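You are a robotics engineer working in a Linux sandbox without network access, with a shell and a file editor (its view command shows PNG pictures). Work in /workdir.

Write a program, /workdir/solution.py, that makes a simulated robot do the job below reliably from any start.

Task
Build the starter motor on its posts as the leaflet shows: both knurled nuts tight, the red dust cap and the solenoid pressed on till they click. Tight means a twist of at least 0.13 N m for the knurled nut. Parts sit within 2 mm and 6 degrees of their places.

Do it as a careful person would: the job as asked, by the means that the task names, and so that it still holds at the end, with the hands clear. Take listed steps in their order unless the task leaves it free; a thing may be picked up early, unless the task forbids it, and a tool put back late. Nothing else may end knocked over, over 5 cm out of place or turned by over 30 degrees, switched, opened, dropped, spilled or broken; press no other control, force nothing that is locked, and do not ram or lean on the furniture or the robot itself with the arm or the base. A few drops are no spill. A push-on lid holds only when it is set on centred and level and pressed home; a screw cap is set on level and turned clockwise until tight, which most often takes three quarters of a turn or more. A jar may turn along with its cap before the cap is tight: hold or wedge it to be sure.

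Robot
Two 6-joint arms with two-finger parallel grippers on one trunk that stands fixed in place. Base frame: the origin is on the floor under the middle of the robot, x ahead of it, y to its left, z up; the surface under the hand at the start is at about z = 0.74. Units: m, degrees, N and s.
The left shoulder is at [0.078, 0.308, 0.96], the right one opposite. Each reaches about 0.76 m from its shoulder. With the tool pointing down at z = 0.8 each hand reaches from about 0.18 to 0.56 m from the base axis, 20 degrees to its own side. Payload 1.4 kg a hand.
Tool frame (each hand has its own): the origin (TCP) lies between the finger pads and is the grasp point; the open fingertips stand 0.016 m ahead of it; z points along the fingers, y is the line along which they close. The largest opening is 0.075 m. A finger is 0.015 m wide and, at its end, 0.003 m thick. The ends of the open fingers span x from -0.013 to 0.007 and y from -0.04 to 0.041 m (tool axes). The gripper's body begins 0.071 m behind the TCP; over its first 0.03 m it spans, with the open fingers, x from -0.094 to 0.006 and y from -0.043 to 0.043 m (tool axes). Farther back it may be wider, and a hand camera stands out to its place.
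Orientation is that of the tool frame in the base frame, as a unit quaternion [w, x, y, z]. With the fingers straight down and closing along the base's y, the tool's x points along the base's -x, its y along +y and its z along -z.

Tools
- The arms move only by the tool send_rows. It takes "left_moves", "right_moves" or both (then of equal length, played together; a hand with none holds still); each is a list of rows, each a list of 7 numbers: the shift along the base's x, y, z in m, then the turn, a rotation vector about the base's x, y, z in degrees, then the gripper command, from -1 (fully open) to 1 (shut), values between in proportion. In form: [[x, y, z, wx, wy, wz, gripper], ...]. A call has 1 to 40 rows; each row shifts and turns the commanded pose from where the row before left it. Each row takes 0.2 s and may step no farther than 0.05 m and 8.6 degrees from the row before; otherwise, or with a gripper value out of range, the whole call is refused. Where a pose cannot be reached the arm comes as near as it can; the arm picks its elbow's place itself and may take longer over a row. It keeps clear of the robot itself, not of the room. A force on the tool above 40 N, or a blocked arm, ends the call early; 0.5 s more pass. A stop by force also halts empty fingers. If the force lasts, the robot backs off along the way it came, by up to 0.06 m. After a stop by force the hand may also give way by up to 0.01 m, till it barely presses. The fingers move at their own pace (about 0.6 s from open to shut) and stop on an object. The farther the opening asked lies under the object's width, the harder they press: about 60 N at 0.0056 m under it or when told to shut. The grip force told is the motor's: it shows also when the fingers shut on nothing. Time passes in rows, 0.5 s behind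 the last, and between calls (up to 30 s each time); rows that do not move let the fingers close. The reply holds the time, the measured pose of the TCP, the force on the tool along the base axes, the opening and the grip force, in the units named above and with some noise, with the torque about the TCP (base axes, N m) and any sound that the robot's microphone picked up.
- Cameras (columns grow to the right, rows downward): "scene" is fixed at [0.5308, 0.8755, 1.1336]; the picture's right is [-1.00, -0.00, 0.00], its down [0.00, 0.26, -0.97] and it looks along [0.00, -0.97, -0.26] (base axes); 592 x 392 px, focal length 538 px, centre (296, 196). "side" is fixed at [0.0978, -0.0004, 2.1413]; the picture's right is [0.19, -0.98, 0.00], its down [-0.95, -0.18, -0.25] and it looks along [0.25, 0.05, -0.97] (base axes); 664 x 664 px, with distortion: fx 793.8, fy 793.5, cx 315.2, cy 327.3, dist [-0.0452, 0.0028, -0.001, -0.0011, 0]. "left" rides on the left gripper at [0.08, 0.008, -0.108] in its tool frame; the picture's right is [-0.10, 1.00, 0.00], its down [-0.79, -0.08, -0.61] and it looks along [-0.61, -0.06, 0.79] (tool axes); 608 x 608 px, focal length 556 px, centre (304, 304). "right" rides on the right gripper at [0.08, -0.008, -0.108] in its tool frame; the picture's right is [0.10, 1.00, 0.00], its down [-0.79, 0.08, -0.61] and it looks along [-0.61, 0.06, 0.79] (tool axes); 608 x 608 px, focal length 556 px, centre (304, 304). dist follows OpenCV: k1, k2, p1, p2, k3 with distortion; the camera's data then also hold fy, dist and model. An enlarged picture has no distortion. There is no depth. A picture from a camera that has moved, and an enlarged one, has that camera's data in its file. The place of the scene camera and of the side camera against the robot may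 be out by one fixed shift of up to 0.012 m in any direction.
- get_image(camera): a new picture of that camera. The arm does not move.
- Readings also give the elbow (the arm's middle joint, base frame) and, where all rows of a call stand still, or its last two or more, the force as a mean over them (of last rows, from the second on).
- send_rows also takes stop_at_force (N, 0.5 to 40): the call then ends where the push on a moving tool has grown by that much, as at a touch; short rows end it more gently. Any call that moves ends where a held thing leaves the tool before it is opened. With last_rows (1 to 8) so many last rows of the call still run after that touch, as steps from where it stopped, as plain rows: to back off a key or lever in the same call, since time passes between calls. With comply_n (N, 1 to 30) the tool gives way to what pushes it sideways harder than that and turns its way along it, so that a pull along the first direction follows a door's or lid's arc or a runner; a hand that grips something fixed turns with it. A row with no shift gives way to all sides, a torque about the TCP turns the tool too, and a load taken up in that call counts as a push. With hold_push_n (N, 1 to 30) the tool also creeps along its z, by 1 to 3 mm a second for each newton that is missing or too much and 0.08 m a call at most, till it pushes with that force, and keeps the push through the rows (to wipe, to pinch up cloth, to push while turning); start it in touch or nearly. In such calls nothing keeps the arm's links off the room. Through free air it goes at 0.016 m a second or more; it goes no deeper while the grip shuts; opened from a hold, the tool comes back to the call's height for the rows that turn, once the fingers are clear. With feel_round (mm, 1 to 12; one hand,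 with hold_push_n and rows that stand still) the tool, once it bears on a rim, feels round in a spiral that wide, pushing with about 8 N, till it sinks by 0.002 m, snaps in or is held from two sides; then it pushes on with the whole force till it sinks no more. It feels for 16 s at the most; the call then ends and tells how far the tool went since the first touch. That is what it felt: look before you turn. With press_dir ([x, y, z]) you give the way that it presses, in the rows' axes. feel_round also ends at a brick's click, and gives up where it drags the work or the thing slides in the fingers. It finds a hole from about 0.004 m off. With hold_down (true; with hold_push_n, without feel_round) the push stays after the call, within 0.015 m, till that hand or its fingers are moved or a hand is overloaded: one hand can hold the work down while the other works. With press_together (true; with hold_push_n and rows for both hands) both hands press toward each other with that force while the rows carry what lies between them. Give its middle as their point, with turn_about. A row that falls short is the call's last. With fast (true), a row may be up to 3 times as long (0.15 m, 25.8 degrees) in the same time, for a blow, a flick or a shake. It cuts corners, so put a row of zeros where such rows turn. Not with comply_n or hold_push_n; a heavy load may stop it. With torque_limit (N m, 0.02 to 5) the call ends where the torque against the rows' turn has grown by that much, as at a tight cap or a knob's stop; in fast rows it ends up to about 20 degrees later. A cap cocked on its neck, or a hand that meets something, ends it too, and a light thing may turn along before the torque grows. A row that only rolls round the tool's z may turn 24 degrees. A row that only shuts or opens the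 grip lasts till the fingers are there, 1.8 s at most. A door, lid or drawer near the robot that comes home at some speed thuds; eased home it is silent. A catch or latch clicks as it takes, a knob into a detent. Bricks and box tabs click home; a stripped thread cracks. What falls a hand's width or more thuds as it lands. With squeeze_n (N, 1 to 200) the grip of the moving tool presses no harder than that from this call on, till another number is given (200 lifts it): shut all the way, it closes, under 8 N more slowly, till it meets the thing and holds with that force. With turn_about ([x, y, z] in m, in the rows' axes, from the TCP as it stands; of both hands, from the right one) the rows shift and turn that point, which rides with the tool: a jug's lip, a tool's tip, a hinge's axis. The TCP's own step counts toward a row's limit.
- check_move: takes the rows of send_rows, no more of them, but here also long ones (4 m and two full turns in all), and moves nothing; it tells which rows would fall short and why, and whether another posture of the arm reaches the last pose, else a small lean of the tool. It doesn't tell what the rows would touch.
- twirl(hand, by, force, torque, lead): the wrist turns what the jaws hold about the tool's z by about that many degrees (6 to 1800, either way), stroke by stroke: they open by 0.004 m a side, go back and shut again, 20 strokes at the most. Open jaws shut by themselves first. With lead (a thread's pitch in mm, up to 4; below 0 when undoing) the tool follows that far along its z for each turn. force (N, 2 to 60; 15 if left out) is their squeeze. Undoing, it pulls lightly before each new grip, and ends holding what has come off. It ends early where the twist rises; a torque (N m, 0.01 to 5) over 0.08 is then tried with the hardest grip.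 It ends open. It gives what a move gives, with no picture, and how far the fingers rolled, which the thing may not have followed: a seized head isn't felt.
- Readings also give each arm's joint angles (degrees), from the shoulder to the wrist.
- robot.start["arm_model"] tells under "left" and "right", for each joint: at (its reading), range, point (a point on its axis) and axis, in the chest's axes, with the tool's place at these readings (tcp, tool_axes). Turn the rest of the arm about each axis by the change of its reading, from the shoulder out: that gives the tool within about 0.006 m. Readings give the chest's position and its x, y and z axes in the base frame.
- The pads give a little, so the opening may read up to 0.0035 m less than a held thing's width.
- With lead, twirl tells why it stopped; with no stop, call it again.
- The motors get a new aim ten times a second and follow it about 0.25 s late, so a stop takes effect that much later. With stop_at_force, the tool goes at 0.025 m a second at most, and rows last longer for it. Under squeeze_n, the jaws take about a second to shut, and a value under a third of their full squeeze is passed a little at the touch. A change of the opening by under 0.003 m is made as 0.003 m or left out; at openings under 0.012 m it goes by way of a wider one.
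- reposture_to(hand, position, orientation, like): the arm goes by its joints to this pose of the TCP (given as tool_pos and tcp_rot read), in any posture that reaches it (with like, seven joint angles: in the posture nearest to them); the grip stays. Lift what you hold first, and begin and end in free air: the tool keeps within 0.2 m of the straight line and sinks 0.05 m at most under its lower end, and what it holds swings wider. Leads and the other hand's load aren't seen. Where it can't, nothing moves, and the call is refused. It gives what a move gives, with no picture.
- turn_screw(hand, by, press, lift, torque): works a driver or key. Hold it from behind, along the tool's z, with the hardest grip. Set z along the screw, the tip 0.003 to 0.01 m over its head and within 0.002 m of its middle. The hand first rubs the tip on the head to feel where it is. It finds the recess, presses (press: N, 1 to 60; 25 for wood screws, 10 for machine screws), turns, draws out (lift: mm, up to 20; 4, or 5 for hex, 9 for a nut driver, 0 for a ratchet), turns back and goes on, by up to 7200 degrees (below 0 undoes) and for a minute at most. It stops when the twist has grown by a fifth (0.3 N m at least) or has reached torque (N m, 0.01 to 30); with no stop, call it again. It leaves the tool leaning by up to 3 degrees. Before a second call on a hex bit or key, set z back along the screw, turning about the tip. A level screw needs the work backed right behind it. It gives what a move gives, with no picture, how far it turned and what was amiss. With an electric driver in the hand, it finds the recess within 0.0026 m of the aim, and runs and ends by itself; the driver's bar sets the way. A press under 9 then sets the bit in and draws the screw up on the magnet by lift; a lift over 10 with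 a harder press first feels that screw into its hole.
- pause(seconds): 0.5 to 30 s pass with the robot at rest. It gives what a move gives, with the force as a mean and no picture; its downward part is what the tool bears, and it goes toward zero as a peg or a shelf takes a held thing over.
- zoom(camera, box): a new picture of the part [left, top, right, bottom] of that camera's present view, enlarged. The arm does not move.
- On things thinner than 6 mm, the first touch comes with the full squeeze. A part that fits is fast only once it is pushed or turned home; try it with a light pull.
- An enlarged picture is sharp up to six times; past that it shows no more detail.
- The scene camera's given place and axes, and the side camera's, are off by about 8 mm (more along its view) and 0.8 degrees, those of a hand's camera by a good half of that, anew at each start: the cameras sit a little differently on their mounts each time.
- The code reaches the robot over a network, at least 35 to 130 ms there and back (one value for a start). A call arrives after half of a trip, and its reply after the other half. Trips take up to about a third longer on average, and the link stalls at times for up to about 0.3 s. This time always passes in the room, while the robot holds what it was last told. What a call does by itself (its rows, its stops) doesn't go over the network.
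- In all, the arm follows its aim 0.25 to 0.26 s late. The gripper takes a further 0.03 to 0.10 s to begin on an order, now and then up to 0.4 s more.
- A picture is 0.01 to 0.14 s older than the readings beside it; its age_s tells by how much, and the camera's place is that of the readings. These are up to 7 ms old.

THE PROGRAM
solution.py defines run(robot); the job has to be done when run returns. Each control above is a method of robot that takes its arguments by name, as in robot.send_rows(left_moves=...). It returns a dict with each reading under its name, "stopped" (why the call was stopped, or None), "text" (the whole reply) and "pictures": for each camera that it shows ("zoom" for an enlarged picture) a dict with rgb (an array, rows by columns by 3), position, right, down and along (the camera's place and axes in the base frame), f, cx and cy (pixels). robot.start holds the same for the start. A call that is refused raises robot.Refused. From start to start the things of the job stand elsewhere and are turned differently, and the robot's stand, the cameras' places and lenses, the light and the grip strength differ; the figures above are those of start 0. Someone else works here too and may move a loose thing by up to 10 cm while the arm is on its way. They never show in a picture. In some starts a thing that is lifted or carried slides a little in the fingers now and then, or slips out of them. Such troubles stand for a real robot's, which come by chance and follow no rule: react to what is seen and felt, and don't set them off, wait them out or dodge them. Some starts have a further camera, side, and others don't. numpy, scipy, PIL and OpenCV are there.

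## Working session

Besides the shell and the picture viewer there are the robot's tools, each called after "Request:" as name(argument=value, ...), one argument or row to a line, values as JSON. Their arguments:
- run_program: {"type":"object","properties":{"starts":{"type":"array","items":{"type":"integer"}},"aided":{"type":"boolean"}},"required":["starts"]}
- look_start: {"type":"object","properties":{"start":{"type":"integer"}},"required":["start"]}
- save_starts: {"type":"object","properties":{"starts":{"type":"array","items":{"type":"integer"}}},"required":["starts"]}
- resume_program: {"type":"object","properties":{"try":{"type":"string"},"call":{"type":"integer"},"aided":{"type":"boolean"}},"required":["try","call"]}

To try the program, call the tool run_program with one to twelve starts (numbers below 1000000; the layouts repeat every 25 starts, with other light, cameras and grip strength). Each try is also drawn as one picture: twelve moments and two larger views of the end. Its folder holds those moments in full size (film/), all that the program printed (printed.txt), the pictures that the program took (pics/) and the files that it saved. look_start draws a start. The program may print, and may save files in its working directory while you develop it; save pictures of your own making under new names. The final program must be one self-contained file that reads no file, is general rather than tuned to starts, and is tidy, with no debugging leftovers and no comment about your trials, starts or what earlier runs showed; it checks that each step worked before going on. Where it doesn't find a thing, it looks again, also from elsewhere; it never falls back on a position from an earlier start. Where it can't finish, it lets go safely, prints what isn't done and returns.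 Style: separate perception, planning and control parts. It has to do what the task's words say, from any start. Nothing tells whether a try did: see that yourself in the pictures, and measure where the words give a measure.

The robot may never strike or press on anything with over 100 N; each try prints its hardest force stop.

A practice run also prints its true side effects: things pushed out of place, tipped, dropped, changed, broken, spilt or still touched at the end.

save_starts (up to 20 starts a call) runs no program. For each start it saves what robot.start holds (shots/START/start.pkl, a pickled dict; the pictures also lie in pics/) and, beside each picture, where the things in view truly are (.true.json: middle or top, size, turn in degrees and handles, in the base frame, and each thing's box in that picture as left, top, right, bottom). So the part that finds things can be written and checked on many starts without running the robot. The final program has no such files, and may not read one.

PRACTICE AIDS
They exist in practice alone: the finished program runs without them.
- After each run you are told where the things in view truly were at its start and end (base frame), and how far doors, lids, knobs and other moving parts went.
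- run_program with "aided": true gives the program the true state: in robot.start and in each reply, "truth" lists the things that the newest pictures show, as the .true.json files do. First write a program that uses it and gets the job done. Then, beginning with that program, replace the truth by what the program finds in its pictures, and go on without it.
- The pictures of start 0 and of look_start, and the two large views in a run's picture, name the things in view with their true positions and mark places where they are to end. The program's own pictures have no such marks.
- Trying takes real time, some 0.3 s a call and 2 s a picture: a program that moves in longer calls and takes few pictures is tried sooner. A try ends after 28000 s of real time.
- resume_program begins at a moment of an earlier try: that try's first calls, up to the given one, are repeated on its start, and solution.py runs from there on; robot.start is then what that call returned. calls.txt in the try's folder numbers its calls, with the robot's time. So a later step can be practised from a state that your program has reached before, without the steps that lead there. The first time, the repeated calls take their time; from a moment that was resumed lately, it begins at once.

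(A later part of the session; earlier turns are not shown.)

```bash
cd /workdir && cat src/j_arms.py src/m_mover.py
```

```text
from f_calibration import *
from i_routes import *

FRICTION = np.array([0.16, 0.48, 0.36, 0.25, 0.28, 0.22])
STIFFNESS = np.radians([75, 70, 75, 10.5, 10.5, 10.5])
STEP_SCATTER = np.array([0.16, 0.10, 0.11, 0.10, 0.09, 0.08])
BLOCKING_STRAIN = np.array([1.3, 1.8, 2.0, 4.0, 3.5, 3.0])
JOINT_SETS = np.array(list(itertools.product((False, True), repeat=6))[1:])
SHOULDER_JOINT = np.eye(6)[1]


class Stuck(Exception):
    """Something that was tried did not work out."""


class Lost(Stuck):
    """A part has left the hand or the place where it was."""

    def __init__(self, kind, where, how):
        super().__init__(f"the {kind.name} {how}")
        self.kind, self.where = kind, where


def grip_value(opening):
    return float(np.clip(1 - 2 * opening / FULL_OPENING, -1, 1))


class Arm:
    """One arm: what it was told, what it reads, and what it holds.

    Each joint trails its aim by a bias and by its friction, on the side given by way. The orders sent lie beyond
    the aims by what the joints give under a force: the load's weight, less any push. lash tells on which side of its
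    play the first joint lies. fix takes the calibrated tool pose to the true one as last seen near here. exit lists
    the points through which the tool gets back into free air."""

    def __init__(self, hand, reply):
        self.hand, self.grip, self.load = hand, -1.0, None
        self.q = joint_reading(reply, hand)
        self.aim, self.told, self.way = self.q.copy(), self.q.copy(), np.zeros(6)
        self.bias, self.friction = np.zeros(6), FRICTION.copy()
        self.lash, self.fix, self.push, self.astray, self.exit = 0.0, np.eye(4), 0.0, False, []
        self.free_twists = []
        self.read(reply)

    def read(self, reply, passing=()):
        q = joint_reading(reply, self.hand)
        first = [self.q[0], *(p[0] for p in passing if abs(p[0] - q[0]) > 0.8), q[0]]
        for change in np.diff(first):
            self.lash = float(np.clip(self.lash + change * (abs(change) > 0.04) / USUAL_PLAY, -1, 1))
        self.q, self.width = q, reply[self.hand + "_width"]

    def hold(self, load):
        self.load, self.push, self.bias = load, 0.0, self.bias * (self.weight < 0.3)

    @property
    def weight(self):
        return self.load.kind.grams * 9.81e-3 if self.load else 0.0

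    @property
    def posture(self):
        return Posture(self.hand, self.q, self.lash)

    @property
    def strain(self):
        """By how many degrees each joint is held back from its aim, beyond what is usual."""
        return self.aim - self.q - self.bias - self.way * self.friction

    @property
    def blocked(self):
        return bool((np.abs(self.strain) > BLOCKING_STRAIN).any())

    def learn_trail(self, before):
        """Learns from how the joints have come to rest after a move through free air."""
        surprise = np.clip(self.strain, -0.8, 0.8) * (np.abs(self.q - before) > 0.15)
        self.bias = np.clip(self.bias + 0.3 * surprise, -1.5, 1.5)
        self.friction = np.clip(self.friction + 0.17 * surprise * self.way, 0.5 * FRICTION, 2.2 * FRICTION)

    def give(self, q, force):
        """By how many degrees the joints give way to a force on the middle of what the hand holds."""
        point = apply(arm_chain(self.hand, q)[0], self.load.middle if self.load else EZ * 0.012)
        return np.degrees(force @ jacobian(self.hand, q, point)[:3]) / STIFFNESS

    def order_for(self, aim):
        return aim + self.give(aim, EZ * (self.weight - self.push))

    def slack_aim(self):
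        """An aim that urges the joints on less, so that a jolt leaves the arm where it is."""
        way, self.way = self.way, np.zeros(6)
        return self.aim - way * 0.7 * FRICTION

    def aims_along(self, joints):
        """Aims that take the joints through some angles. Joints that needn't move keep their aims."""
        aim, anchor, aims = self.aim.copy(), self.q.copy(), []
        for q in joints:
            moved = np.abs(q - anchor) > 0.1
            self.way[moved], anchor[moved] = np.sign(q - anchor)[moved], q[moved]
            aim[moved] = (q + self.bias + self.way * self.friction)[moved]
            aims.append(aim.copy())
        return aims

    def aim_after(self, step):
        """The aim for a small step of some joints. A joint that goes on the same way is always urged further."""
        way = np.sign(step)
        change = self.q + step + self.bias + way * self.friction - self.aim
        change = way * np.maximum(way * change, np.maximum(0.6 * np.abs(step), 0.12))
        self.way = np.where(step != 0, way, self.way)
        return self.aim + change


class Rig:
    """Moves the arms, in true coordinates."""

    def __init__(self, robot, calibration):
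        self.robot, self.calibration, self.reply = robot, calibration, robot.start
        self.arms, self.heard = {hand: Arm(hand, robot.start) for hand in HANDS}, ""

    def tool(self, hand):
        arm = self.arms[hand]
        return arm.fix @ self.calibration.tool(arm.posture)

    def joints(self, hand):
        return self.arms[hand].q + self.calibration.offsets(hand, self.arms[hand].q)

    def readings_at(self, hand, joints, lash=0.0):
        return np.array([q - self.calibration.offsets(hand, q, lash) for q in joints])

    def bodies(self, hand):
        """A hand as shapes, with what it holds."""
        arm, tool = self.arms[hand], self.tool(hand)
        held = [(arm.load.kind.shape, tool @ arm.load.T)] if arm.load else []
        return gripper_bodies(tool, arm.width) + held

    def take_reply(self, reply, aims=None):
        self.reply = reply
        for hand, arm in self.arms.items():
            arm.read(reply, (aims or {}).get(hand, ()))

    def rebase(self, hand):
        arm = self.arms[hand]
        arm.told, arm.way, arm.push, arm.astray = arm.q.copy(), np.zeros(6), 0.0, True
        arm.aim = arm.q - arm.give(arm.q, EZ * arm.weight)

    def resync(self, hand):
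        """Gives an arm in free air its order anew, whole, after a move that fell short left that order in doubt."""
        arm = self.arms[hand]
        arm.aim, arm.way = arm.q.copy(), np.zeros(6)
        order = arm.order_for(arm.aim)
        tool = arm_chain(hand, order, AS_READ)[0]
        try:
            self.take_reply(self.robot.reposture_to(hand=hand, position=tool[:3, 3].tolist(), like=np.insert(order, 2, 0).tolist(),
                                                    orientation=np.roll(Rotation.from_matrix(tool[:3, :3]).as_quat(), 1).tolist()))
            arm.told, arm.bias, arm.astray = order, np.zeros(6), False
        except self.robot.Refused:
            arm.aim = arm.told - arm.give(arm.q, EZ * arm.weight)

    def play(self, aims, pace=1.0, rest=0, free=False, grip=None, **options):
        """Takes the arms through their lists of aims together.

        rest is the number of still rows after the move, and grip their grip; free says that nothing is touched."""
        before = {hand: self.arms[hand].q for hand in aims}
        rows = {}
        for hand, corners in aims.items():
            arm = self.arms[hand]
            tools, orders = [arm_chain(hand, arm.told)[0]], [arm.order_for(aim) for aim in corners]
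            for a, b in zip([arm.told, *orders], orders):
                tools += joint_steps(hand, a, b, 0.048 * pace, 8.4 * pace)[1]
            tools = inv(ARM_STANDS[hand]) @ np.array(tools)
            rows[hand] = [[*(b[:3, 3] - a[:3, 3]).tolist(), *np.degrees(rotvec(b[:3, :3] @ a[:3, :3].T)).tolist(), arm.grip]
                          for a, b in zip(tools, tools[1:])]
            arm.aim, arm.told = corners[-1], orders[-1]
        count = max(map(len, rows.values())) + rest
        for hand in rows:
            self.arms[hand].grip = self.arms[hand].grip if grip is None else grip
            rows[hand] += [[0.0] * 6 + [self.arms[hand].grip]] * (count - len(rows[hand]))
        for first in range(0, count, 40):
            try:
                reply = self.robot.send_rows(**{hand + "_moves": rows[hand][first:first + 40] for hand in rows}, **options)
            except self.robot.Refused as refusal:
                reply = {**self.reply, "stopped": str(refusal), "heard": ""}
            trouble = reply["stopped"] or ("out of reach" in reply["text"] and "a pose was out of reach")
            self.heard += reply.get("heard") or ""
            self.take_reply(reply, aims if trouble or first + 40 >= count else None)
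            for hand, arm in self.arms.items():
                lost = arm.load if arm.load and arm.width < max(0.35 * arm.load.width, arm.load.width - 9 * MM) else None
                if lost or (hand in aims and arm.load and "left the tool" in str(trouble)):
                    lost, arm.load = arm.load, None
                    self.rebase(hand)
                    raise Lost(lost.kind, apply(self.tool(hand), lost.middle), "has left the hand")
            if trouble:
                for hand in aims:
                    self.rebase(hand)
                note("stopped", text=[line for line in reply["text"].split("\n") if "stopped" in line or "out of reach" in line])
                raise Stuck("a move was cut short")
        for hand in aims if free else ():
            if not self.arms[hand].blocked:
                self.arms[hand].learn_trail(before[hand])

    def travel(self, paths, pace=1.0):
        """Follows paths of true joint angles through free air."""
        for hand in paths:
            self.arms[hand].fix, self.arms[hand].exit = np.eye(4), []
            if self.arms[hand].astray:
                self.resync(hand)
        self.play({hand: self.arms[hand].aims_along(self.readings_at(hand, path)) for hand, path in paths.items()}, pace, rest=2, free=True)

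    def motor_angles(self, hand, tools):
        """The readings at which the tool is at some true poses."""
        arm = self.arms[hand]
        joints = solve_joints(hand, inv(arm.fix) @ np.array(tools))[0]
        lash = np.clip(arm.lash + (joints[-1, 0] - self.joints(hand)[0]) / USUAL_PLAY, -1, 1)
        return np.clip(self.readings_at(hand, joints, lash), JOINT_LOW - 1, JOINT_HIGH + 1)

    def follow(self, hand, tools, **options):
        self.play({hand: self.arms[hand].aims_along(self.motor_angles(hand, tools))}, **options)

    def go_straight(self, hand, goal, stride=0.02, **options):
        """Moves the tool along a line, by a stride a row."""
        start = self.tool(hand)
        distance, angle = gap(start, goal)
        shares = np.linspace(0, 1, int(max(distance / stride, angle / 6)) + 2)[1:]
        self.follow(hand, [blend(start, goal, s) for s in shares], **options)

    def step_joints(self, hand, step, **options):
        self.play({hand: [self.arms[hand].aim_after(step)]}, **options)

    def miss(self, hand, goal, point, tolerances):
        """How far a point of the tool is from where a goal pose has it, and the tool's turn, in tolerances."""
        tool = self.tool(hand)
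        return motion_between(tool, goal, apply(tool, point)) / in_metres(tolerances)

    def is_within(self, hand, goal, point, tolerances):
        x, y, z, *turns = self.miss(hand, goal, point, tolerances)
        return max(math.hypot(x, y), abs(z), np.linalg.norm(turns)) < 1

    def settle(self, hand, goal, point, tolerances, tries=5):
        """Brings the tool to a pose within tolerances (mm and degrees, base axes), moving as few joints as it can."""
        for _ in range(tries):
            if self.is_within(hand, goal, point, tolerances):
                return True
            arm = self.arms[hand]
            rates = jacobian(hand, self.joints(hand), apply(self.calibration.tool(arm.posture), point))
            step = surest_step(rates / in_metres(tolerances)[:, None], self.miss(hand, goal, point, tolerances), arm.way)
            self.step_joints(hand, step, rest=1 + int(np.abs(step).max() > 0.6), free=True)
            if arm.blocked:
                note("blocked", strain=arm.strain)
                raise Stuck("the hand has met something")
        return self.is_within(hand, goal, point, tolerances)

    def set_opening(self, hand, opening):
        self.arms[hand].grip = grip_value(opening)
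        self.play({hand: [self.arms[hand].aim]})

    def let_go(self, hand, opening):
        arm = self.arms[hand]
        arm.hold(None)
        arm.grip = grip_value(opening)
        self.play({hand: [arm.slack_aim()]}, rest=1)

    def shut(self, hand, squeeze):
        self.play({hand: [self.arms[hand].slack_aim()]}, rest=1, grip=1.0, squeeze_n=squeeze)


def in_metres(tolerances):
    return np.r_[np.array(tolerances[:3]) * MM, np.radians(tolerances[3:])]


def surest_step(rates, miss, way):
    """The step of the joints that is likeliest to end near the goal, given how each joint that moves will scatter."""
    options = []
    for joints in JOINT_SETS:
        used, step = rates[:, joints], np.zeros(6)
        step[joints] = np.linalg.solve(used.T @ used + 0.3 * np.eye(joints.sum()), used.T @ miss)
        scatter = rates * joints * (STEP_SCATTER + 0.04 * (step * way <= 0) + 0.04 * np.abs(step))
        spread, left = scatter @ scatter.T + 0.25 * np.eye(6), miss - rates @ step
        if np.abs(step[joints]).min() > 0.06 or joints.all():
            options.append((left @ np.linalg.solve(spread, left) + np.linalg.slogdet(spread)[1], step))
    return min(options, key=lambda option: option[0])[1]
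from l_survey import *

PARKED = {hand: pose(leaning_tool(10 * SIDE[hand], 10), (0.3, 0.42 * SIDE[hand], 1.04)) for hand in HANDS}


class Mover:
    """Takes the arms through free air."""

    def __init__(self, rig, calibration, world):
        self.rig, self.calibration, self.world = rig, calibration, world

    def traveller(self, hand, opening=None, sweep=()):
        """sweep lists poses that the other hand is going to take."""
        arm, rival = self.rig.arms[hand], other(hand)
        balls = [arm_balls(rival, q) for q in [self.rig.joints(rival), *(solve_joints(rival, sweep)[0] if len(sweep) else ())]]
        return Traveller(self.world, hand, arm.width if opening is None else opening, arm.load and arm.load.body,
                         tuple(map(np.concatenate, zip(*balls))))

    def set_opening(self, hand, opening):
        """Opens or shuts an empty hand, after lifting it to where there is room for that."""
        rig = self.rig
        if abs(rig.arms[hand].width - opening) > 2 * MM:
            traveller, here = self.traveller(hand), rig.joints(hand)
            widths = sorted((rig.arms[hand].width, opening))
            for joints in [here] + [traveller.lifted(here, up) for up in (0.03, 0.06, 0.1, 0.15)]:
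                if traveller.obstacles.clearance(arm_chain(hand, joints)[0][None], *widths)[0] > 7 * MM:
                    break
            if joints is not here:
                self.go(hand, joints)
            rig.set_opening(hand, opening)

    def rise(self, hand):
        """Lifts a hand well above the table, and parks it."""
        traveller, here = self.traveller(hand), self.rig.joints(hand)
        up = self.world.board_top + 0.16 - self.rig.tool(hand)[2, 3]
        if up > 0.02:
            above = traveller.lifted(here, up)
            if traveller.room(arm_chain(hand, above)[0][None])[0] > 12 * MM:
                self.go(hand, above)
        self.park(hand)

    def park(self, hand):
        if gap(self.rig.tool(hand), PARKED[hand])[0] > 0.03:
            self.go(hand, solve_joints(hand, PARKED[hand])[0][0], make_room=False)

    def go(self, hand, joints, opening=None, make_room=True):
        """Takes an arm to some joint angles, parking the other if that is in the way."""
        if opening is not None:
            self.set_opening(hand, opening)
        traveller = self.traveller(hand)
        crowded = make_room and traveller.arm_gap(joints) < ARM_MARGIN + 30 * MM
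        path = None if crowded else traveller.path(self.rig.joints(hand), joints)
        if path is None and make_room:
            self.park(other(hand))
            path = self.traveller(hand).path(self.rig.joints(hand), joints)
        if path is None:
            raise Stuck("there is no clear way")
        self.rig.travel({hand: path[0]}, path[1] * (0.6 if self.rig.arms[hand].load else 1))

    def go_to(self, hand, tool, opening=None):
        joints, margin = solve_joints(hand, tool)
        if margin[0] < -3:
            raise Stuck("a pose is out of reach")
        self.go(hand, np.clip(joints[0], JOINT_LOW + 3, JOINT_HIGH - 3), opening)

    def make_room(self, hand, sweep):
        """Parks the other arm if it is near any of some poses that a hand is going to take."""
        traveller = self.traveller(hand)
        if min(map(traveller.arm_gap, solve_joints(hand, sweep)[0])) < ARM_MARGIN + 10 * MM:
            self.park(other(hand))

    def look_from(self, hand, points, distances, preference, occluders=(), sweep=()):
        """Takes a hand's camera to where it sees some points. Tells whether there is such a place."""
        choices = looking_tools(self.calibration.mount(hand), distances)
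        joints = best_viewpoint(self.traveller(hand, FULL_OPENING, sweep), choices, points, occluders, preference,
                                self.rig.joints(hand))
        if joints is None:
            return False
        self.go(hand, joints, FULL_OPENING, make_room=False)
        return True

    def watch(self, hand, points, tool, sweep):
        """Brings the other hand's camera to where it sees some points from the side while a hand works at them."""
        own = unit(points.mean(0) - apply(tool, self.calibration.mount(hand)[:3, 3]))

        def preference(lines):
            length = np.linalg.norm(lines, axis=1)
            return 1.5 * (lines @ own / length) ** 2 + 1.5 * np.abs(lines[:, 2] / length + 0.55) + 4 * length

        occluders = gripper_bodies(tool, self.rig.arms[hand].width) + [(CAMERA_BODY, tool)] + self.world.motor()
        try:
            if self.look_from(other(hand), points, (0.22, 0.26, 0.31, 0.37), preference, occluders, sweep):
                return [hand, other(hand)]
        except Stuck:
            self.back_out(other(hand))
        self.make_room(hand, sweep)
        return [hand]

    def back_out(self, hand):
        """Takes a hand back into free air after something has gone wrong."""
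        rig, arm = self.rig, self.rig.arms[hand]
        arm.push, points, arm.exit = 0.0, arm.exit, []
        if not points and self.traveller(hand).room(rig.tool(hand)[None])[0] < 6 * MM:
            points = [rig.tool(hand)[:3, 3] + EZ * 0.04]
        for point in points:
            try:
                rig.go_straight(hand, pose(rig.tool(hand)[:3, :3], point), 0.008, rest=1)
            except Lost:
                raise
            except Stuck:
                continue
```

```bash
cd /workdir && cat src/k_sight.py src/mm_scout.py
```

```text
from j_arms import *


def other(hand):
    return HANDS[1 - HANDS.index(hand)]


def is_seated(kind, T, seat):
    x, y, z, *_ = motion_between(seat, T, seat[:3, 3]) / MM
    return math.hypot(x, y) < 2.3 and z < 1.7 and angle_between(T[:3, 2], EZ) < 4.5


class Sight:
    """Takes pictures with the hands' cameras and measures in them."""

    def __init__(self, robot, rig, calibration, world):
        self.robot, self.rig, self.calibration, self.world = robot, rig, calibration, world
        self.lenses, self.balances = {hand: view_of(robot.start["pictures"][hand]) for hand in HANDS}, {}

    def would_show(self, hand, tool, width, thing):
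        """The share of a loose part that a hand's camera would see from a pose."""
        lens = self.lenses[hand]
        view = View(lens.rgb, lens.f, lens.centre, tool @ self.calibration.mount(hand))
        points = apply(thing.T, thing.kind.shape.skin[::len(thing.kind.shape.skin) // 60 + 1])
        occluders = self.world.bodies(without=thing) + gripper_bodies(tool, width)
        return (view.shows(view.project(points), 25) & ~hidden(view.eye, points, occluders)).mean()

    def picture(self, hand, around=None, radius=0.0):
        """A view from a hand's camera, enlarged to a radius round a point where that gains much."""
        camera = self.calibration.camera(self.rig.arms[hand].posture)
        lens, picture = self.lenses[hand], None
        if around is not None:
            whole = View(lens.rgb, lens.f, lens.centre, camera)
            half = max(radius / whole.pixel_size(around), lens.size.min() / 8)
            if half < 0.36 * lens.size.min():
                middle = np.clip(whole.project(around), half, lens.size - half)
                picture = self.robot.zoom(camera=hand, box=np.r_[middle - half, middle + half].tolist())["pictures"]["zoom"]
        if picture is None:
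            picture = self.robot.get_image(camera=hand)["pictures"][hand]
        view = view_of(picture, self.calibration.camera(self.rig.arms[hand].posture))
        view.posture, view.balance = self.rig.arms[hand].posture, self.balances.get(hand)
        view.doubt_point = view.eye + view.camera[:3, 2] * 0.15 if around is None else around
        view.doubt = self.calibration.doubt(view.posture, view.doubt_point)
        view.hands = self.hands(hand)
        return view

    def hands(self, hand):
        """The hands as far as they can hide things from the camera of one of them."""
        return [body for side in (hand, other(hand)) for body in self.rig.bodies(side)[:3]] + [(CAMERA_BODY, self.rig.tool(other(hand)))]

    def loads(self):
        return [body for hand in HANDS for body in self.rig.bodies(hand)[3:]]

    def learn_fingers(self, hand, view):
        camera = self.calibration.mount(hand)
        fit = fit_fingers(View(view.rgb, view.f, view.centre, camera), self.rig.arms[hand].width,
                          1 + 2.5 * self.calibration.mount_spread(hand))
        return fit.score > 0.7 and self.calibration.learn_mount(hand, camera, fit)

    def search_housing(self, view):
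        """Finds the housing in a view though it may be far from where it is expected."""
        bench, starts = self.calibration.bench(), []
        middle = apply(bench, HOUSING.middle)
        reach = min(6 + 3 * math.sqrt(self.calibration.doubt(view.posture, middle).diagonal()[:3].max()) / MM, 80)
        for roll, scale in itertools.product((-5, -2.5, 0, 2.5, 5), (0.9, 0.95, 1, 1.05, 1.1)) if reach > 15 else [(0, 1)]:
            T = shifted(turned_about(bench, turn(middle - view.eye, roll), middle), (middle - view.eye) * (scale - 1))
            merit, shift = slide_search(HOUSING, T, view, reach, grain=1.5, most=200)
            starts.append((merit, swung(T, view, shift, apply(T, HOUSING.middle))))
        starts.sort(key=lambda start: -start[0])
        fit = max((fit_pose(HOUSING, T, [view], stiffness(30, 6), slack=5) for _, T in starts[:3]), key=lambda fit: fit.score)
        return fit_pose(HOUSING, fit.T, [view], stiffness(30, 6), slack=1, most=1200)

    def learn_housing(self, view):
        """Calibrates with a view of the bare housing. Tells whether it showed the housing well."""
        self.place(view, sure=True)
        if len(seen_edges(HOUSING, self.calibration.bench(), view)[0]) < 250:
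            return False
        fit = self.search_housing(view)
        note("housing", hand=view.posture.hand, fit=fit, moved=motion_between(self.calibration.bench(), fit.T, fit.point))
        return fit.score > 0.55 and fit.count > 250 and self.calibration.learn_bench(view, fit)

    def learn_board(self, view):
        """Calibrates with the edges of the board that a view shows: first those of its colour, then all."""
        self.place(view, sure=True)
        bench = self.calibration.bench()
        occluders = [(HOUSING, bench)]
        points = seen_edges(BOARD_TOP, bench, view, occluders)[0]
        if len(points) < 25:
            return False
        blue = cv2.resize(paint_map(view, "board") // 2 + 60, tuple(view.size.tolist()))
        coloured = View(np.dstack([blue] * 3), view.f, view.centre, view.camera)
        coloured.hands = view.hands
        fit = fit_pose(BOARD_TOP, bench, [coloured], stiffness(10, 1.5), occluders, 9, points.mean(0), finest=2)
        fit = fit_pose(BOARD_TOP, fit.T, [view], stiffness(30, 6), occluders, 1.5, points.mean(0))
        note("board", hand=view.posture.hand, fit=fit, moved=motion_between(bench, fit.T, fit.point))
        return fit.score > 0.6 and self.calibration.learn_bench(view, fit)

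    def place(self, view, sure=False):
        """Gives a view, taken with the hand open, the pose that the calibration now makes of its posture."""
        view.camera = self.calibration.camera(view.posture)
        view.doubt_point = view.eye + view.camera[:3, 2] * 0.3
        view.doubt = np.zeros((6, 6)) if sure else self.calibration.doubt(view.posture, view.doubt_point)
        view.hands = gripper_bodies(self.calibration.tool(view.posture), FULL_OPENING) + view.hands[3:]

    def anchor(self, view, without=None):
        """Corrects a view's pose, and with it its hand's, by where it shows the motor. Tells whether it could."""
        world, shape, arm = self.world, self.world.motor_shape(without), self.rig.arms[view.posture.hand]
        doubt, view.doubt = view.doubt, np.zeros((6, 6))
        pivot = apply(inv(world.bench), view.doubt_point)
        occluders = self.loads() + [thing.body for thing in world.loose] + world.fixtures
        occluders += [(thing.kind.shape, world.bench @ thing.T) for thing in world.built
                      if thing.kind in LOOSELY_SEATED or thing is without]
        expected = inv(arm.fix) @ world.bench
        _, shift = slide_search(shape, expected, view, 5, occluders, grain=0.5, most=400)
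        start = swung(expected, view, shift, view.doubt_point)
        fit = fit_pose(shape, start, [view], np.linalg.inv(4 * doubt), occluders, 1.5, pivot, world.bench, most=1200)
        view.anchored = fit.score > 0.52 and fit.count > 80
        view.doubt = fit.covariance(view.doubt_point) if view.anchored else doubt
        if view.anchored:
            arm.fix = world.bench @ inv(fit.T)
        view.camera, view.hands = arm.fix @ view.camera, self.hands(view.posture.hand)
        view.anchor_score = fit.score
        return view.anchored

    def follow_motor(self, view):
        """Looks for the motor farther afield, in case the board has slid. Tells whether it was found."""
        world, shape, starts = self.world, self.world.motor_shape(), []
        for yaw in range(-12, 13, 3):
            T = world.bench @ pose(turn(EZ, yaw))
            merit, shift = slide_search(shape, T, view, 45, self.loads(), grain=1.0, most=300)
            starts.append((merit, slid(T, view, shift, view.doubt_point, level=True)))
        starts.sort(key=lambda start: -start[0])
        fit = max((fit_pose(shape, T, [view], stiffness((10, 10, 0.1), (0.05, 0.05, 4)), self.loads(), 4) for _, T in starts[:3]),
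                  key=lambda fit: fit.score)
        note("motor", [view], [(shape, fit.seen_at)], fit=fit, moved=motion_between(world.bench, fit.T, world.bench[:3, 3]))
        found = fit.score > max(0.5, view.anchor_score + 0.15) and fit.count > 150
        if found:
            world.slide_board(pose(turn(EZ, yaw_of(fit.T[:3, 0])), [*fit.T[:2, 3], world.bench[2, 3]]))
        return found

    def motor_views(self, hands, point, without=None):
        """Views of a point of the motor, placed by the motor itself, less a part whose place is in doubt."""
        views = [self.picture(hand, point, 0.07) for hand in hands]
        if not any([self.anchor(view, without) for view in views]) and any(self.follow_motor(view) for view in views[::-1]):
            for view in views:
                self.anchor(view, without)
        return views

    def measure_load(self, hand, views, steady):
        """Measures how a part lies in the hand. Unless it has been steady since the last look, it may have slid far."""
        load, tool = self.rig.arms[hand].load, self.rig.tool(hand)
        shape, expected, pads = load.kind.shape, tool @ load.T, apply(tool, EZ * 10 * MM)
        occluders = self.world.motor()
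        prior = stiffness((2, 0.7, 2), (1.5, 4, 2.5), tool[:3, :3])

        def fit(start):
            return fit_pose(shape, start, views, prior, occluders, 2.0, apply(inv(start), pads), most=900)

        def merit(found):
            distance, angle = gap(found.T, expected)
            return found.score - 0.004 * angle - 4 * distance

        best = fit(expected)
        if not steady or best.score < load.score - 0.1:
            shifts = np.array([(x, 0, z) for x in range(-12, 13, 2) for z in range(-10, 19, 2)]) @ tool[:3, :3].T * MM
            poses = poses_near(expected, pads, shifts, [turn(tool[:3, 1], a) for a in range(-24, 25, 4)])
            for start in likeliest_poses(shape, poses, views, occluders, 1.2):
                if gap(start, best.T)[0] > 2 * MM or gap(start, best.T)[1] > 3:
                    best = max(best, fit(start), key=lambda found: merit(found) + 0.03 * (found is best))
        return best

    def measure_seated(self, kind, seat, views):
        """Measures a part that should be on its seat but may have stuck above it, have tipped or have turned."""
        occluders = self.loads() + self.world.motor()
        middle = apply(seat, kind.shape.middle)

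        def fit(start):
            return fit_pose(kind.shape, start, views, stiffness((1, 1, 2), (2.5, 2.5, 8)), occluders, 1.5)

        def merit(found):
            return found.score * min(found.count / 60, 1) - 8 * gap(found.T, seat)[0] - 0.003 * angle_between(found.T[:3, 2], EZ)

        starts = [shifted(seat, EZ * up * MM) for up in (0, 3, 6, 10)]
        starts += [seat @ pose(turn(EZ, a)) for a in range(-45, 61, 15) if a and kind in (CARRIER, BRUSH_PLATE)]
        best = max(map(fit, starts), key=merit)
        if best.score < 0.62 or gap(best.T, seat)[0] > 1.5 * MM:
            shifts = np.array(list(itertools.product(range(-6, 7, 2), range(-6, 7, 2), range(0, 15, 2)))) * MM
            turns = [np.eye(3)] + [turn(heading(a), tilt) for tilt in (7, 14) for a in range(0, 360, 45)]
            poses = poses_near(shifted(seat, EZ * 4 * MM), middle + EZ * 4 * MM, shifts - EZ * 4 * MM, turns)
            best = max(best, *map(fit, likeliest_poses(kind.shape, poses, views, occluders, 1.2)), key=merit)
        return best

    def measure_nut(self, nut, views):
        """Measures how high a nut is on its stud. It may have gone down since it was last seen."""
        T, occluders = self.world.bench @ nut.T, self.world.motor(without=nut)
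        return max((fit_pose(NUT.shape, shifted(T, -EZ * down * MM), views, stiffness((0.3, 0.3, 2), 1), occluders, 1.0)
                    for down in (0, 1.5, 3, 4.5, 6)), key=lambda fit: fit.score)

    def measure_built(self, thing, views):
        """Measures anew a part of the motor that has play, where the views show it."""
        occluders = self.loads() + self.world.motor(without=thing)
        prior = stiffness(0.3, (0.3, 0.3, 4) if thing.kind is CARRIER else (1.5, 1.5, 4))
        fit = fit_pose(thing.kind.shape, self.world.bench @ thing.T, views, prior, occluders, 1.2, EZ * 10 * MM, most=900)
        if fit.score > 0.45 and fit.count > 40:
            thing.T = inv(self.world.bench) @ fit.T
        return fit

    def measure_thing(self, thing, view, reach):
        """Measures a loose part that may be off by reach (mm), as it lies on the ground."""
        shape = thing.kind.shape
        occluders = self.loads() + self.world.bodies(without=thing)
        _, shift = slide_search(shape, thing.T, view, reach, occluders, grain=0.5, most=300)
        start = swung(thing.T, view, shift, thing.middle)
        prior = stiffness((4, 4, 0.7), (3, 3, 6))
        return fit_pose(shape, start, [view], prior, occluders, 2.5, expected=thing.T, most=900)
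from m_mover import *

CEILING = Shape([box(-300, 450, -500, 500, 100, 130, "black")])


class Scout:
    """Looks over the table from above: to calibrate the arms, and to find parts."""

    def __init__(self, job):
        self.rig, self.sight, self.mover, self.world = job.rig, job.sight, job.mover, job.world
        self.calibration, self.views, self.hand, self.table = job.calibration, [], HANDS[1], None

    def look_at(self, point, radius=0.0, steep=0.85):
        """Adds a view of a point, enlarged to a radius if one is given, from a side from which none has seen it yet."""
        earlier = [unit(point - view.eye) for view in self.views if view.shows(view.project(point), 60)]

        def preference(lines):
            length = np.linalg.norm(lines, axis=1)
            lines = lines / length[:, None]
            repeats = sum(np.exp(-np.square(lines - line).sum(1) / 0.2) for line in earlier)
            return 3 * np.abs(lines[:, 2] + steep) + 8 * np.abs(length - 0.38) + repeats * (1.5 if radius else 0.4)

        for hand in sorted(HANDS, key=lambda hand: -SIDE[hand] * point[1] - 0.05 * (hand == self.hand)):
            if self.go_and_look(hand, point, (0.34, 0.38, 0.42, 0.47), preference, radius):
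                return

    def go_and_look(self, hand, point, distances, preference, radius=0.0):
        """Takes a picture of a point, keeping the hands above whatever may stand on the table unseen."""
        self.world.unseen = [(CEILING, self.world.bench)]
        try:
            self.mover.park(other(hand))
            if not self.mover.look_from(hand, point[None], distances, preference, self.world.motor()):
                return False
        finally:
            self.world.unseen = []
        self.hand = hand
        self.views.append(self.sight.picture(hand, point if radius else None, radius))
        return True

    def tour(self, area, count):
        """Adds views of an area, each of the stretch that has been seen the least. Yields them as they are taken."""
        xs, ys = np.meshgrid(*(np.arange(a, b, 0.02) for a, b in area.T), indexing="ij")
        cells = np.dstack([xs, ys, 0 * xs + self.world.board_top])
        tried = np.zeros(xs.shape)
        for _ in range(count):
            seen = sum(coverage(view, cells, self.world.motor()) for view in self.views) + tried
            wants = cv2.GaussianBlur(0.35 ** seen, (0, 0), 4, borderType=cv2.BORDER_CONSTANT)
            point = cells.reshape(-1, 3)[(wants * (1 + 0.5 * (ys * SIDE[self.hand] > 0))).argmax()]
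            tried += 0.5 * (np.linalg.norm(cells - point, axis=2) < 0.1)
            self.look_at(point)
            yield self.views[-1]

    def calibrate(self, scene):
        """Learns where the hands truly are against the bench, from views of the housing and the board."""
        sight, calibration = self.sight, self.calibration
        calibration.guess_bench(housing_from_afar(scene).T)
        self.world.bench = calibration.bench()
        for hand in HANDS:
            sight.learn_fingers(hand, sight.lenses[hand])
        for hand in HANDS:
            views, found = [], 0
            for azimuth, elevation in ((-10, 55), (-60, 70), (-35, 40), (10, 70), (-70, 50), (-30, 60)):
                wanted = 0.3 * (heading(azimuth * SIDE[hand]) * math.cos(math.radians(elevation)) - EZ * math.sin(math.radians(elevation)))
                if found < 3 and self.go_and_look(hand, apply(self.world.bench, [0, -0.015, 0.07]), (0.3, 0.34),
                                                  lambda lines: np.linalg.norm(lines - wanted, axis=1) * 15):
                    views.append(self.views[-1])
                    sight.learn_fingers(hand, views[-1])
                    found += sight.learn_housing(views[-1])
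                    self.world.bench = calibration.bench()
            if found < 2:
                raise Stuck("the housing can't be made out")
            sight.balances[hand] = balance_of(views)
            for view in views:
                view.balance = sight.balances[hand]
                sight.learn_board(view)

    def survey(self, kinds):
        """Looks over the whole table, calibrating on as it goes, and finds the leaflet and some kinds of parts."""
        world, sight = self.world, self.sight
        for view in self.tour(np.array([(0.15, -0.45), (world.board[0] + 0.3, 0.48)]), 12):
            sight.learn_housing(view)
            sight.learn_board(view)
            world.bench = self.calibration.bench()
        for view in self.views:
            sight.place(view)
        world.leaflet, self.table = find_leaflet(self.views, world), find_table(self.views, world)
        self.find(kinds, self.table)

    def find(self, kinds, area):
        """Finds some kinds of parts in an area, with more views where they are missing or in doubt. Tells whether it did."""
        world, known = self.world, list(self.world.loose)
        for sure in (0.62, 0.48, 0):
            kinds = find_things(world, kinds, self.views, area)
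            doubtful = [thing for thing in world.loose if thing not in known and sure and not is_certain(thing, sure, self.views, world)]
            note("found", missing=[kind.name for kind in kinds], doubtful=[(thing.kind.name, round(thing.score, 2)) for thing in doubtful])
            if kinds and sure:
                list(self.tour(area, 3))
            for thing in doubtful:
                for _ in range(2):
                    self.look_at(thing.middle, thing.kind.shape.radius + 30 * MM, 0.7)
                world.loose.remove(thing)
                kinds.append(thing.kind)
            known = list(world.loose)
        self.views = []
        return not kinds

    def search(self, kind, near):
        """Looks for a lost part: first near a point if one is given, then all over the table."""
        for hand in HANDS:
            self.mover.rise(hand)
        areas = [] if near is None else [(np.clip(near[:2] + [[-0.14], [0.14]], *self.table), 3)]
        for area, count in areas + [(self.table, 10)]:
            list(self.tour(area, count))
            if self.find([kind], area):
                return
        raise Stuck(f"the {kind.name} can't be found")
```

```bash
cd /workdir && cat src/n_handling.py src/p_job.py
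```

```text
from mm_scout import *


class Skill:
    """Something that one hand does in the course of a transfer."""

    def __init__(self, job, hand):
        self.rig, self.sight, self.mover, self.world = job.rig, job.sight, job.mover, job.world
        self.hand, self.arm = hand, job.rig.arms[hand]

    @property
    def tool(self):
        return self.rig.tool(self.hand)

    def release(self, opening, way):
        self.arm.exit = [self.tool[:3, 3] + way]
        self.rig.let_go(self.hand, opening)
        self.rig.go_straight(self.hand, raised(self.tool, way), 0.012)
        self.arm.exit = []


class Picking(Skill):
    """Takes up a loose part."""

    def __init__(self, job, transfer):
        super().__init__(job, transfer.hand)
        self.site, self.take, self.thing = transfer.source, transfer.take, transfer.source.thing
        self.grip, self.planned = self.site.grips.tools[self.take.index], self.site.tools(self.take.index)

    @property
    def goal(self):
        return self.thing.T @ self.grip

    def locate(self):
        """Measures the part from where the hand's camera is."""
        thing, kind = self.thing, self.thing.kind
        view = self.sight.picture(self.hand, thing.middle, kind.shape.radius + 15 * MM)
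        occluders = self.world.bodies(without=thing)
        fit = self.sight.measure_thing(thing, view, 10)
        turned = refined(kind, fit.T, [view], occluders, stiffness((2, 2, 0.7), (2, 2, 10)))
        if gap(turned.T, fit.T)[1] > 10 and support(kind, turned, [view], occluders) > 1.08 * support(kind, fit, [view], occluders):
            fit = turned
        note("locate", [view], [(kind.shape, fit.seen_at)], fit=fit, moved=motion_between(thing.T, fit.T, thing.middle), paint=round(painted(kind, fit, [view], occluders), 2))
        if fit.score < 0.4 or credit_for(kind, fit, [view], occluders) < 0.25:
            self.world.loose.remove(thing)
            raise Lost(kind, thing.middle, "is not where it was")
        thing.T, self.arm.fix = fit.T, fit.T @ inv(fit.seen_at[0])

    def inspect(self):
        thing, skin = self.thing, self.thing.kind.shape.skin

        def preference(lines):
            length = np.linalg.norm(lines, axis=1)
            return 4 * length + np.abs(lines[:, 2] / length + 0.75)

        if not self.mover.look_from(self.hand, apply(thing.T, skin[::len(skin) // 20 + 1]), (0.18, 0.23, 0.3), preference,
                                    self.world.bodies(without=thing)):
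            raise Stuck(f"the {thing.kind.name} can't be seen")
        self.locate()

    def approach(self):
        """Brings the open hand to the start of its way in, measuring the part from as near as it can."""
        hand, take = self.hand, self.take
        nearer = [raised(self.goal, unit(take.way) * d) for d in np.arange(min(np.linalg.norm(take.way), 0.05), 0.012, -0.005)]
        shares = [self.sight.would_show(hand, tool, take.opening, self.thing) for tool in nearer]
        self.mover.make_room(hand, [self.goal, raised(self.goal, take.way)])
        if max(shares) < 0.5:
            self.inspect()
        self.mover.go_to(hand, raised(self.goal, take.way), take.opening)
        self.arm.exit = [self.tool[:3, 3]]
        if max(shares) >= 0.5:
            lookout = next(tool for tool, share in zip(nearer, shares) if share > max(shares) - 0.1)
            if gap(lookout, self.tool)[0] > 8 * MM:
                self.rig.go_straight(hand, lookout, 0.02, rest=1, free=True)
            self.locate()
        distance, angle = gap(self.goal, self.planned)
        if distance > 9 * MM or angle > 12:
            raise Stuck(f"the {self.thing.kind.name} lies otherwise than was planned for")

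    def feel_ground(self):
        """Sets the open fingertips lightly on the ground round the part, to learn how high the hand truly is."""
        rig, hand, arm = self.rig, self.hand, self.arm
        spot = self.thing.middle - EZ * self.thing.kind.height / 2

        def over_ground(tool):
            return apply(tool, gripper_points(np.array([arm.width]))[0])[:, 2].min() - spot[2]

        sink = jacobian(hand, rig.joints(hand), spot)[2, 1]
        rig.go_straight(hand, raised(self.goal, -EZ * (over_ground(self.goal) + 3 * MM)), 0.006, rest=1)
        for _ in range(4):
            before = over_ground(self.tool)
            rig.step_joints(hand, SHOULDER_JOINT * 3 * MM / -sink, rest=1)
            error = over_ground(self.tool)
            note("touch", before=before / MM, error=error / MM, strain=arm.strain)
            if before - error < 0.7 * MM and arm.strain[1] > 0.25:
                break
        line = spot - apply(self.tool, self.rig.calibration.mount(hand)[:3, 3])
        arm.fix = shifted(arm.fix, line / -line[2] * np.clip(error + 0.2 * MM, -3.5 * MM, 3.5 * MM))
        rig.go_straight(hand, self.goal, 0.006, rest=2, free=True)

    def run(self):
        rig, hand, arm, thing, take, grips = self.rig, self.hand, self.arm, self.thing, self.take, self.site.grips
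        self.approach()
        rig.go_straight(hand, raised(self.goal, unit(take.way) * 4 * MM), 0.015, rest=2, free=True)
        if grips.shallow[take.index]:
            self.feel_ground()
        tolerances = (1.0, 1.0, 0.4, 3, 3, 4) if grips.shallow[take.index] else (1.3, 1.3, 1.0, 2, 2, 3)
        rig.settle(hand, self.goal, EZ * 13 * MM, tolerances, 7)
        note("at grip", miss=motion_between(self.tool, self.goal, self.goal[:3, 3]))
        rig.shut(hand, thing.kind.squeeze)
        note("shut", width=arm.width, miss=motion_between(self.tool, self.goal, self.goal[:3, 3]))
        width = grips.width[take.index]
        if abs(arm.width - width + 1.2 * MM) > 3.5 * MM or arm.width < 0.4 * width:
            self.release(take.opening, take.way)
            raise Stuck(f"the grip has missed the {thing.kind.name}")
        held = inv(self.tool) @ thing.T
        arm.hold(Load(thing.kind, shifted(held, EY * (inv(self.grip) - held)[1, 3]), grips.listed[grips.group[take.index]]))
        self.world.loose.remove(thing)
        lifted = raised(self.tool, EZ * self.site.headroom)
        arm.exit = [lifted[:3, 3], lifted[:3, 3] + take.carry]
        rig.go_straight(hand, lifted, 0.008)
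        rig.go_straight(hand, raised(lifted, take.carry), 0.015)
        arm.exit = []


class Placing(Skill):
    """Puts down what a hand holds."""

    def __init__(self, job, transfer):
        super().__init__(job, transfer.hand)
        self.site, self.give, self.load = transfer.target, transfer.give, self.arm.load
        self.planned = self.site.tools(self.give.index)
        if self.load.kind.flips and (self.planned @ self.load.T)[:3, 2] @ self.site.T[:3, 2] < 0:
            self.load.T = self.load.T @ end_for_end(self.load.kind)

    def tool_for(self, T):
        """The tool pose that has the part at a pose, turned about its axis as near as it can be to the plan."""
        tools = T @ spins(np.arange(0, 360, self.load.kind.period or 2)) @ inv(self.load.T)
        return tools[np.einsum("nij,ij->n", tools[:, :3, :3], self.planned[:3, :3]).argmax()]


class SettingDown(Placing):
    """Sets a part down on the board, to be gripped anew."""

    def run(self):
        rig, hand, arm, give = self.rig, self.hand, self.arm, self.give
        goal = self.tool_for(self.site.T)
        above = raised(goal, EZ * self.site.headroom)
        self.mover.make_room(hand, [goal, raised(above, give.carry)])
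        self.mover.go_to(hand, raised(above, give.carry))
        arm.exit = [above[:3, 3], self.tool[:3, 3]]
        rig.go_straight(hand, above, 0.012, rest=2, free=True)
        rig.settle(hand, above, self.load.middle, (4, 4, 3, 1.5, 1.5, 5), 2)
        rig.go_straight(hand, raised(goal, -EZ * 2 * MM), 0.004, rest=1)
        sink = jacobian(hand, rig.joints(hand), apply(goal, self.load.middle))[2, 1]
        for _ in range(5):
            before = self.tool[2, 3]
            rig.step_joints(hand, SHOULDER_JOINT * 3 * MM / -sink, rest=1)
            note("set", over=(self.tool[2, 3] - goal[2, 3]) / MM, strain=arm.strain)
            if before - self.tool[2, 3] < MM and arm.strain[1] > 0.25:
                break
        self.world.loose.append(Thing(self.load.kind, come_to_rest(self.world, self.load.kind, self.tool @ self.load.T)))
        self.release(give.opening, give.way)
from o_insertion import *

ATTEMPTS = 10
NUT_STEPS = [step for step in STEPS if step.kind is NUT]


class Job:
    """Builds the motor step by step, and tries again where something goes wrong."""

    def __init__(self, robot):
        self.robot = robot
        self.calibration = Calibration(robot.start)
        self.world = World(self.calibration.bench())
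        self.rig = Rig(robot, self.calibration)
        self.sight = Sight(robot, self.rig, self.calibration, self.world)
        self.mover = Mover(self.rig, self.calibration, self.world)
        self.scout = Scout(self)
        self.last_seen, self.nuts_tight = {}, False

    def holder(self):
        return next((hand for hand in HANDS if self.rig.arms[hand].load), None)

    def plan(self, step, direct):
        """The next move that takes a part of the step's kind toward its seat, or else another out of its way."""
        hand, world = self.holder(), self.world
        if hand:
            here = InHand(world, hand, self.rig.arms[hand].load)
            transfer = (here.setting.thing.kind is step.kind and next_transfer(here, step, direct)[0]) or way_down(here)
        else:
            things = [thing for thing in world.loose if thing.kind is step.kind]
            things = [thing for thing in things if world.on_motor(thing)] or things
            plans = [next_transfer(Site(Setting(world, thing), thing.T), step) for thing in things]
            transfer = min(plans, key=lambda plan: plan[1])[0] or clearing_move(world, things[0], step)
        if transfer is None:
            raise Stuck(f"there is no way to grip the {step.kind.name}")
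        note("==", kind=transfer.target.thing.kind.name, hand=transfer.hand, cost=round(transfer.cost, 1), tilt=transfer.target.grips.tilt[transfer.give.index], lift=transfer.give.lift, direct=bool(transfer.target.step))
        return transfer

    def perform(self, skill):
        """Runs a skill. The pose of the hand at which one has failed is shunned from then on."""
        try:
            return skill.run()
        except Stuck:
            self.world.failed_tools.append((skill.hand, skill.planned))
            raise

    def look_at_seat(self, step):
        """Views of a step's seat from both hands, from places chosen for that."""
        seat, kind, views = self.world.seat(step), step.kind, []
        points = apply(seat, np.array([heading(a) * kind.shape.girth * 0.8 + EZ * kind.height for a in range(0, 360, 45)]))
        for hand in HANDS:
            def preference(lines):
                length = np.linalg.norm(lines, axis=1)
                return 4 * length + np.abs(lines[:, 2] / length + 0.7) + lines[:, 1] / length * SIDE[hand]

            self.mover.park(other(hand))
            if self.mover.look_from(hand, points, (0.2, 0.25, 0.31), preference, self.world.motor()):
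                views += self.sight.motor_views([hand], points.mean(0))
        return views

    def check_seat(self, step, views):
        """Books a part as built if the views show it on its seat, and as loose if they show it near there."""
        world, kind, seat = self.world, step.kind, self.world.seat(step)
        if kind is NUT:
            seat = shifted(seat, EZ * (NutInsertion.THREAD - step.seat[2]) * MM)
        for again in (False, True):
            views = self.look_at_seat(step) if again or not views else views
            fit = self.sight.measure_seated(kind, seat, views)
            seen = any(view.anchored for view in views) and fit.score > 0.45 and credit_for(kind, fit, views, world.motor()) > 0.25
            note("after", views, [(kind.shape, fit.seen_at), (world.motor_shape(), [world.bench] * 2)], fit=fit, moved=motion_between(seat, fit.T, seat[:3, 3]), anchors=np.array([v.anchor_score for v in views]), paint=round(painted(kind, fit, views, world.motor()), 2))
            if seen and is_seated(kind, fit.T, seat):
                world.built.append(Thing(kind, inv(world.bench) @ (fit.T if kind in LOOSELY_SEATED else seat)))
                return True
        if seen:
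            world.loose.append(Thing(kind, fit.T))
        else:
            self.last_seen[kind] = seat[:3, 3]
        return False

    def recover(self, trouble):
        """Takes both hands back into free air after a trouble."""
        note("TROUBLE", trouble=trouble)
        if isinstance(trouble, Lost):
            self.last_seen[trouble.kind] = trouble.where
        for hand, arm in self.rig.arms.items():
            try:
                if arm.grip > 0.99 and not arm.load:
                    self.rig.let_go(hand, arm.width + 10 * MM)
                self.mover.back_out(hand)
            except Stuck as further:
                self.recover(further)

    def is_missing(self, kind):
        known = self.world.built + self.world.loose + [arm.load for arm in self.rig.arms.values() if arm.load]
        return sum(thing.kind is kind for thing in known) < sum(step.kind is kind for step in STEPS)

    def find_again(self, step):
        """Looks for a lost part. Tells whether it has turned up on its seat."""
        where = self.last_seen.pop(step.kind, None)
        if where is not None and np.linalg.norm((where - self.world.seat(step)[:3, 3])[:2]) < 0.03 and where[2] > self.world.seat(step)[2, 3] + MM:
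            loose = len(self.world.loose)
            if self.check_seat(step, []):
                return True
            if len(self.world.loose) > loose:
                return False
        self.scout.search(step.kind, where)
        return False

    def build(self, step):
        """Puts a part on its seat, by way of the board where it has to be gripped anew."""
        kind, world, failures = step.kind, self.world, 0
        world.failed_tools = []
        for _ in range(ATTEMPTS):
            try:
                for lost in [lost for lost in self.last_seen if lost is not kind]:
                    self.scout.search(lost, self.last_seen.pop(lost))
                if self.is_missing(kind) and self.find_again(step):
                    return
                transfer = self.plan(step, direct=failures < 2)
                if not self.holder():
                    failures = 0
                    self.perform(Picking(self, transfer))
                if transfer.target.step is None:
                    self.perform(SettingDown(self, transfer))
                elif self.check_seat(step, self.perform(INSERTIONS.get(kind, Insertion)(self, transfer))):
                    return
            except Stuck as trouble:
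                failures += 1
                self.recover(trouble)
        raise Stuck(f"the {kind.name} could not be put in its place")

    def tighten(self):
        """Runs both nuts down before either is pulled tight, so that the bracket stays level."""
        far, near = zip(NUT_STEPS, [thing for thing in self.world.built if thing.kind is NUT])
        for (step, nut), tight in ((far, False), (near, True), (far, True)):
            for attempt in range(4):
                try:
                    Tightening(self, step, nut).run(tight)
                    break
                except Stuck as trouble:
                    self.recover(trouble)
            else:
                raise Stuck("a nut could not be tightened")
        self.nuts_tight = True

    def prepare(self):
        self.scout.calibrate(view_of(self.robot.start["pictures"]["scene"]))
        self.scout.survey([step.kind for step in STEPS])

    def assemble(self):
        for step in STEPS[len(self.world.built):]:
            self.build(step)
            if step is NUT_STEPS[-1]:
                self.tighten()

    def stand_clear(self):
        """Sets down whatever is still held, and parks both hands."""
        for _ in range(4):
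            try:
                if hand := self.holder():
                    transfer = way_down(InHand(self.world, hand, self.rig.arms[hand].load))
                    if transfer:
                        self.perform(SettingDown(self, transfer))
                for hand in HANDS:
                    self.mover.rise(hand)
                return
            except Stuck as trouble:
                self.recover(trouble)

    def left_to_do(self):
        return [f"fit the {step.kind.name}" for step in STEPS[len(self.world.built):]] + ["tighten the nuts"] * (not self.nuts_tight)


def run(robot):
    job = Job(robot)
    try:
        job.prepare()
        job.assemble()
    except Stuck as trouble:
        print(f"Stopped, since {trouble}. Not done: {', '.join(job.left_to_do())}.")
    else:
        print("The starter motor is built.")
    job.stand_clear()
```

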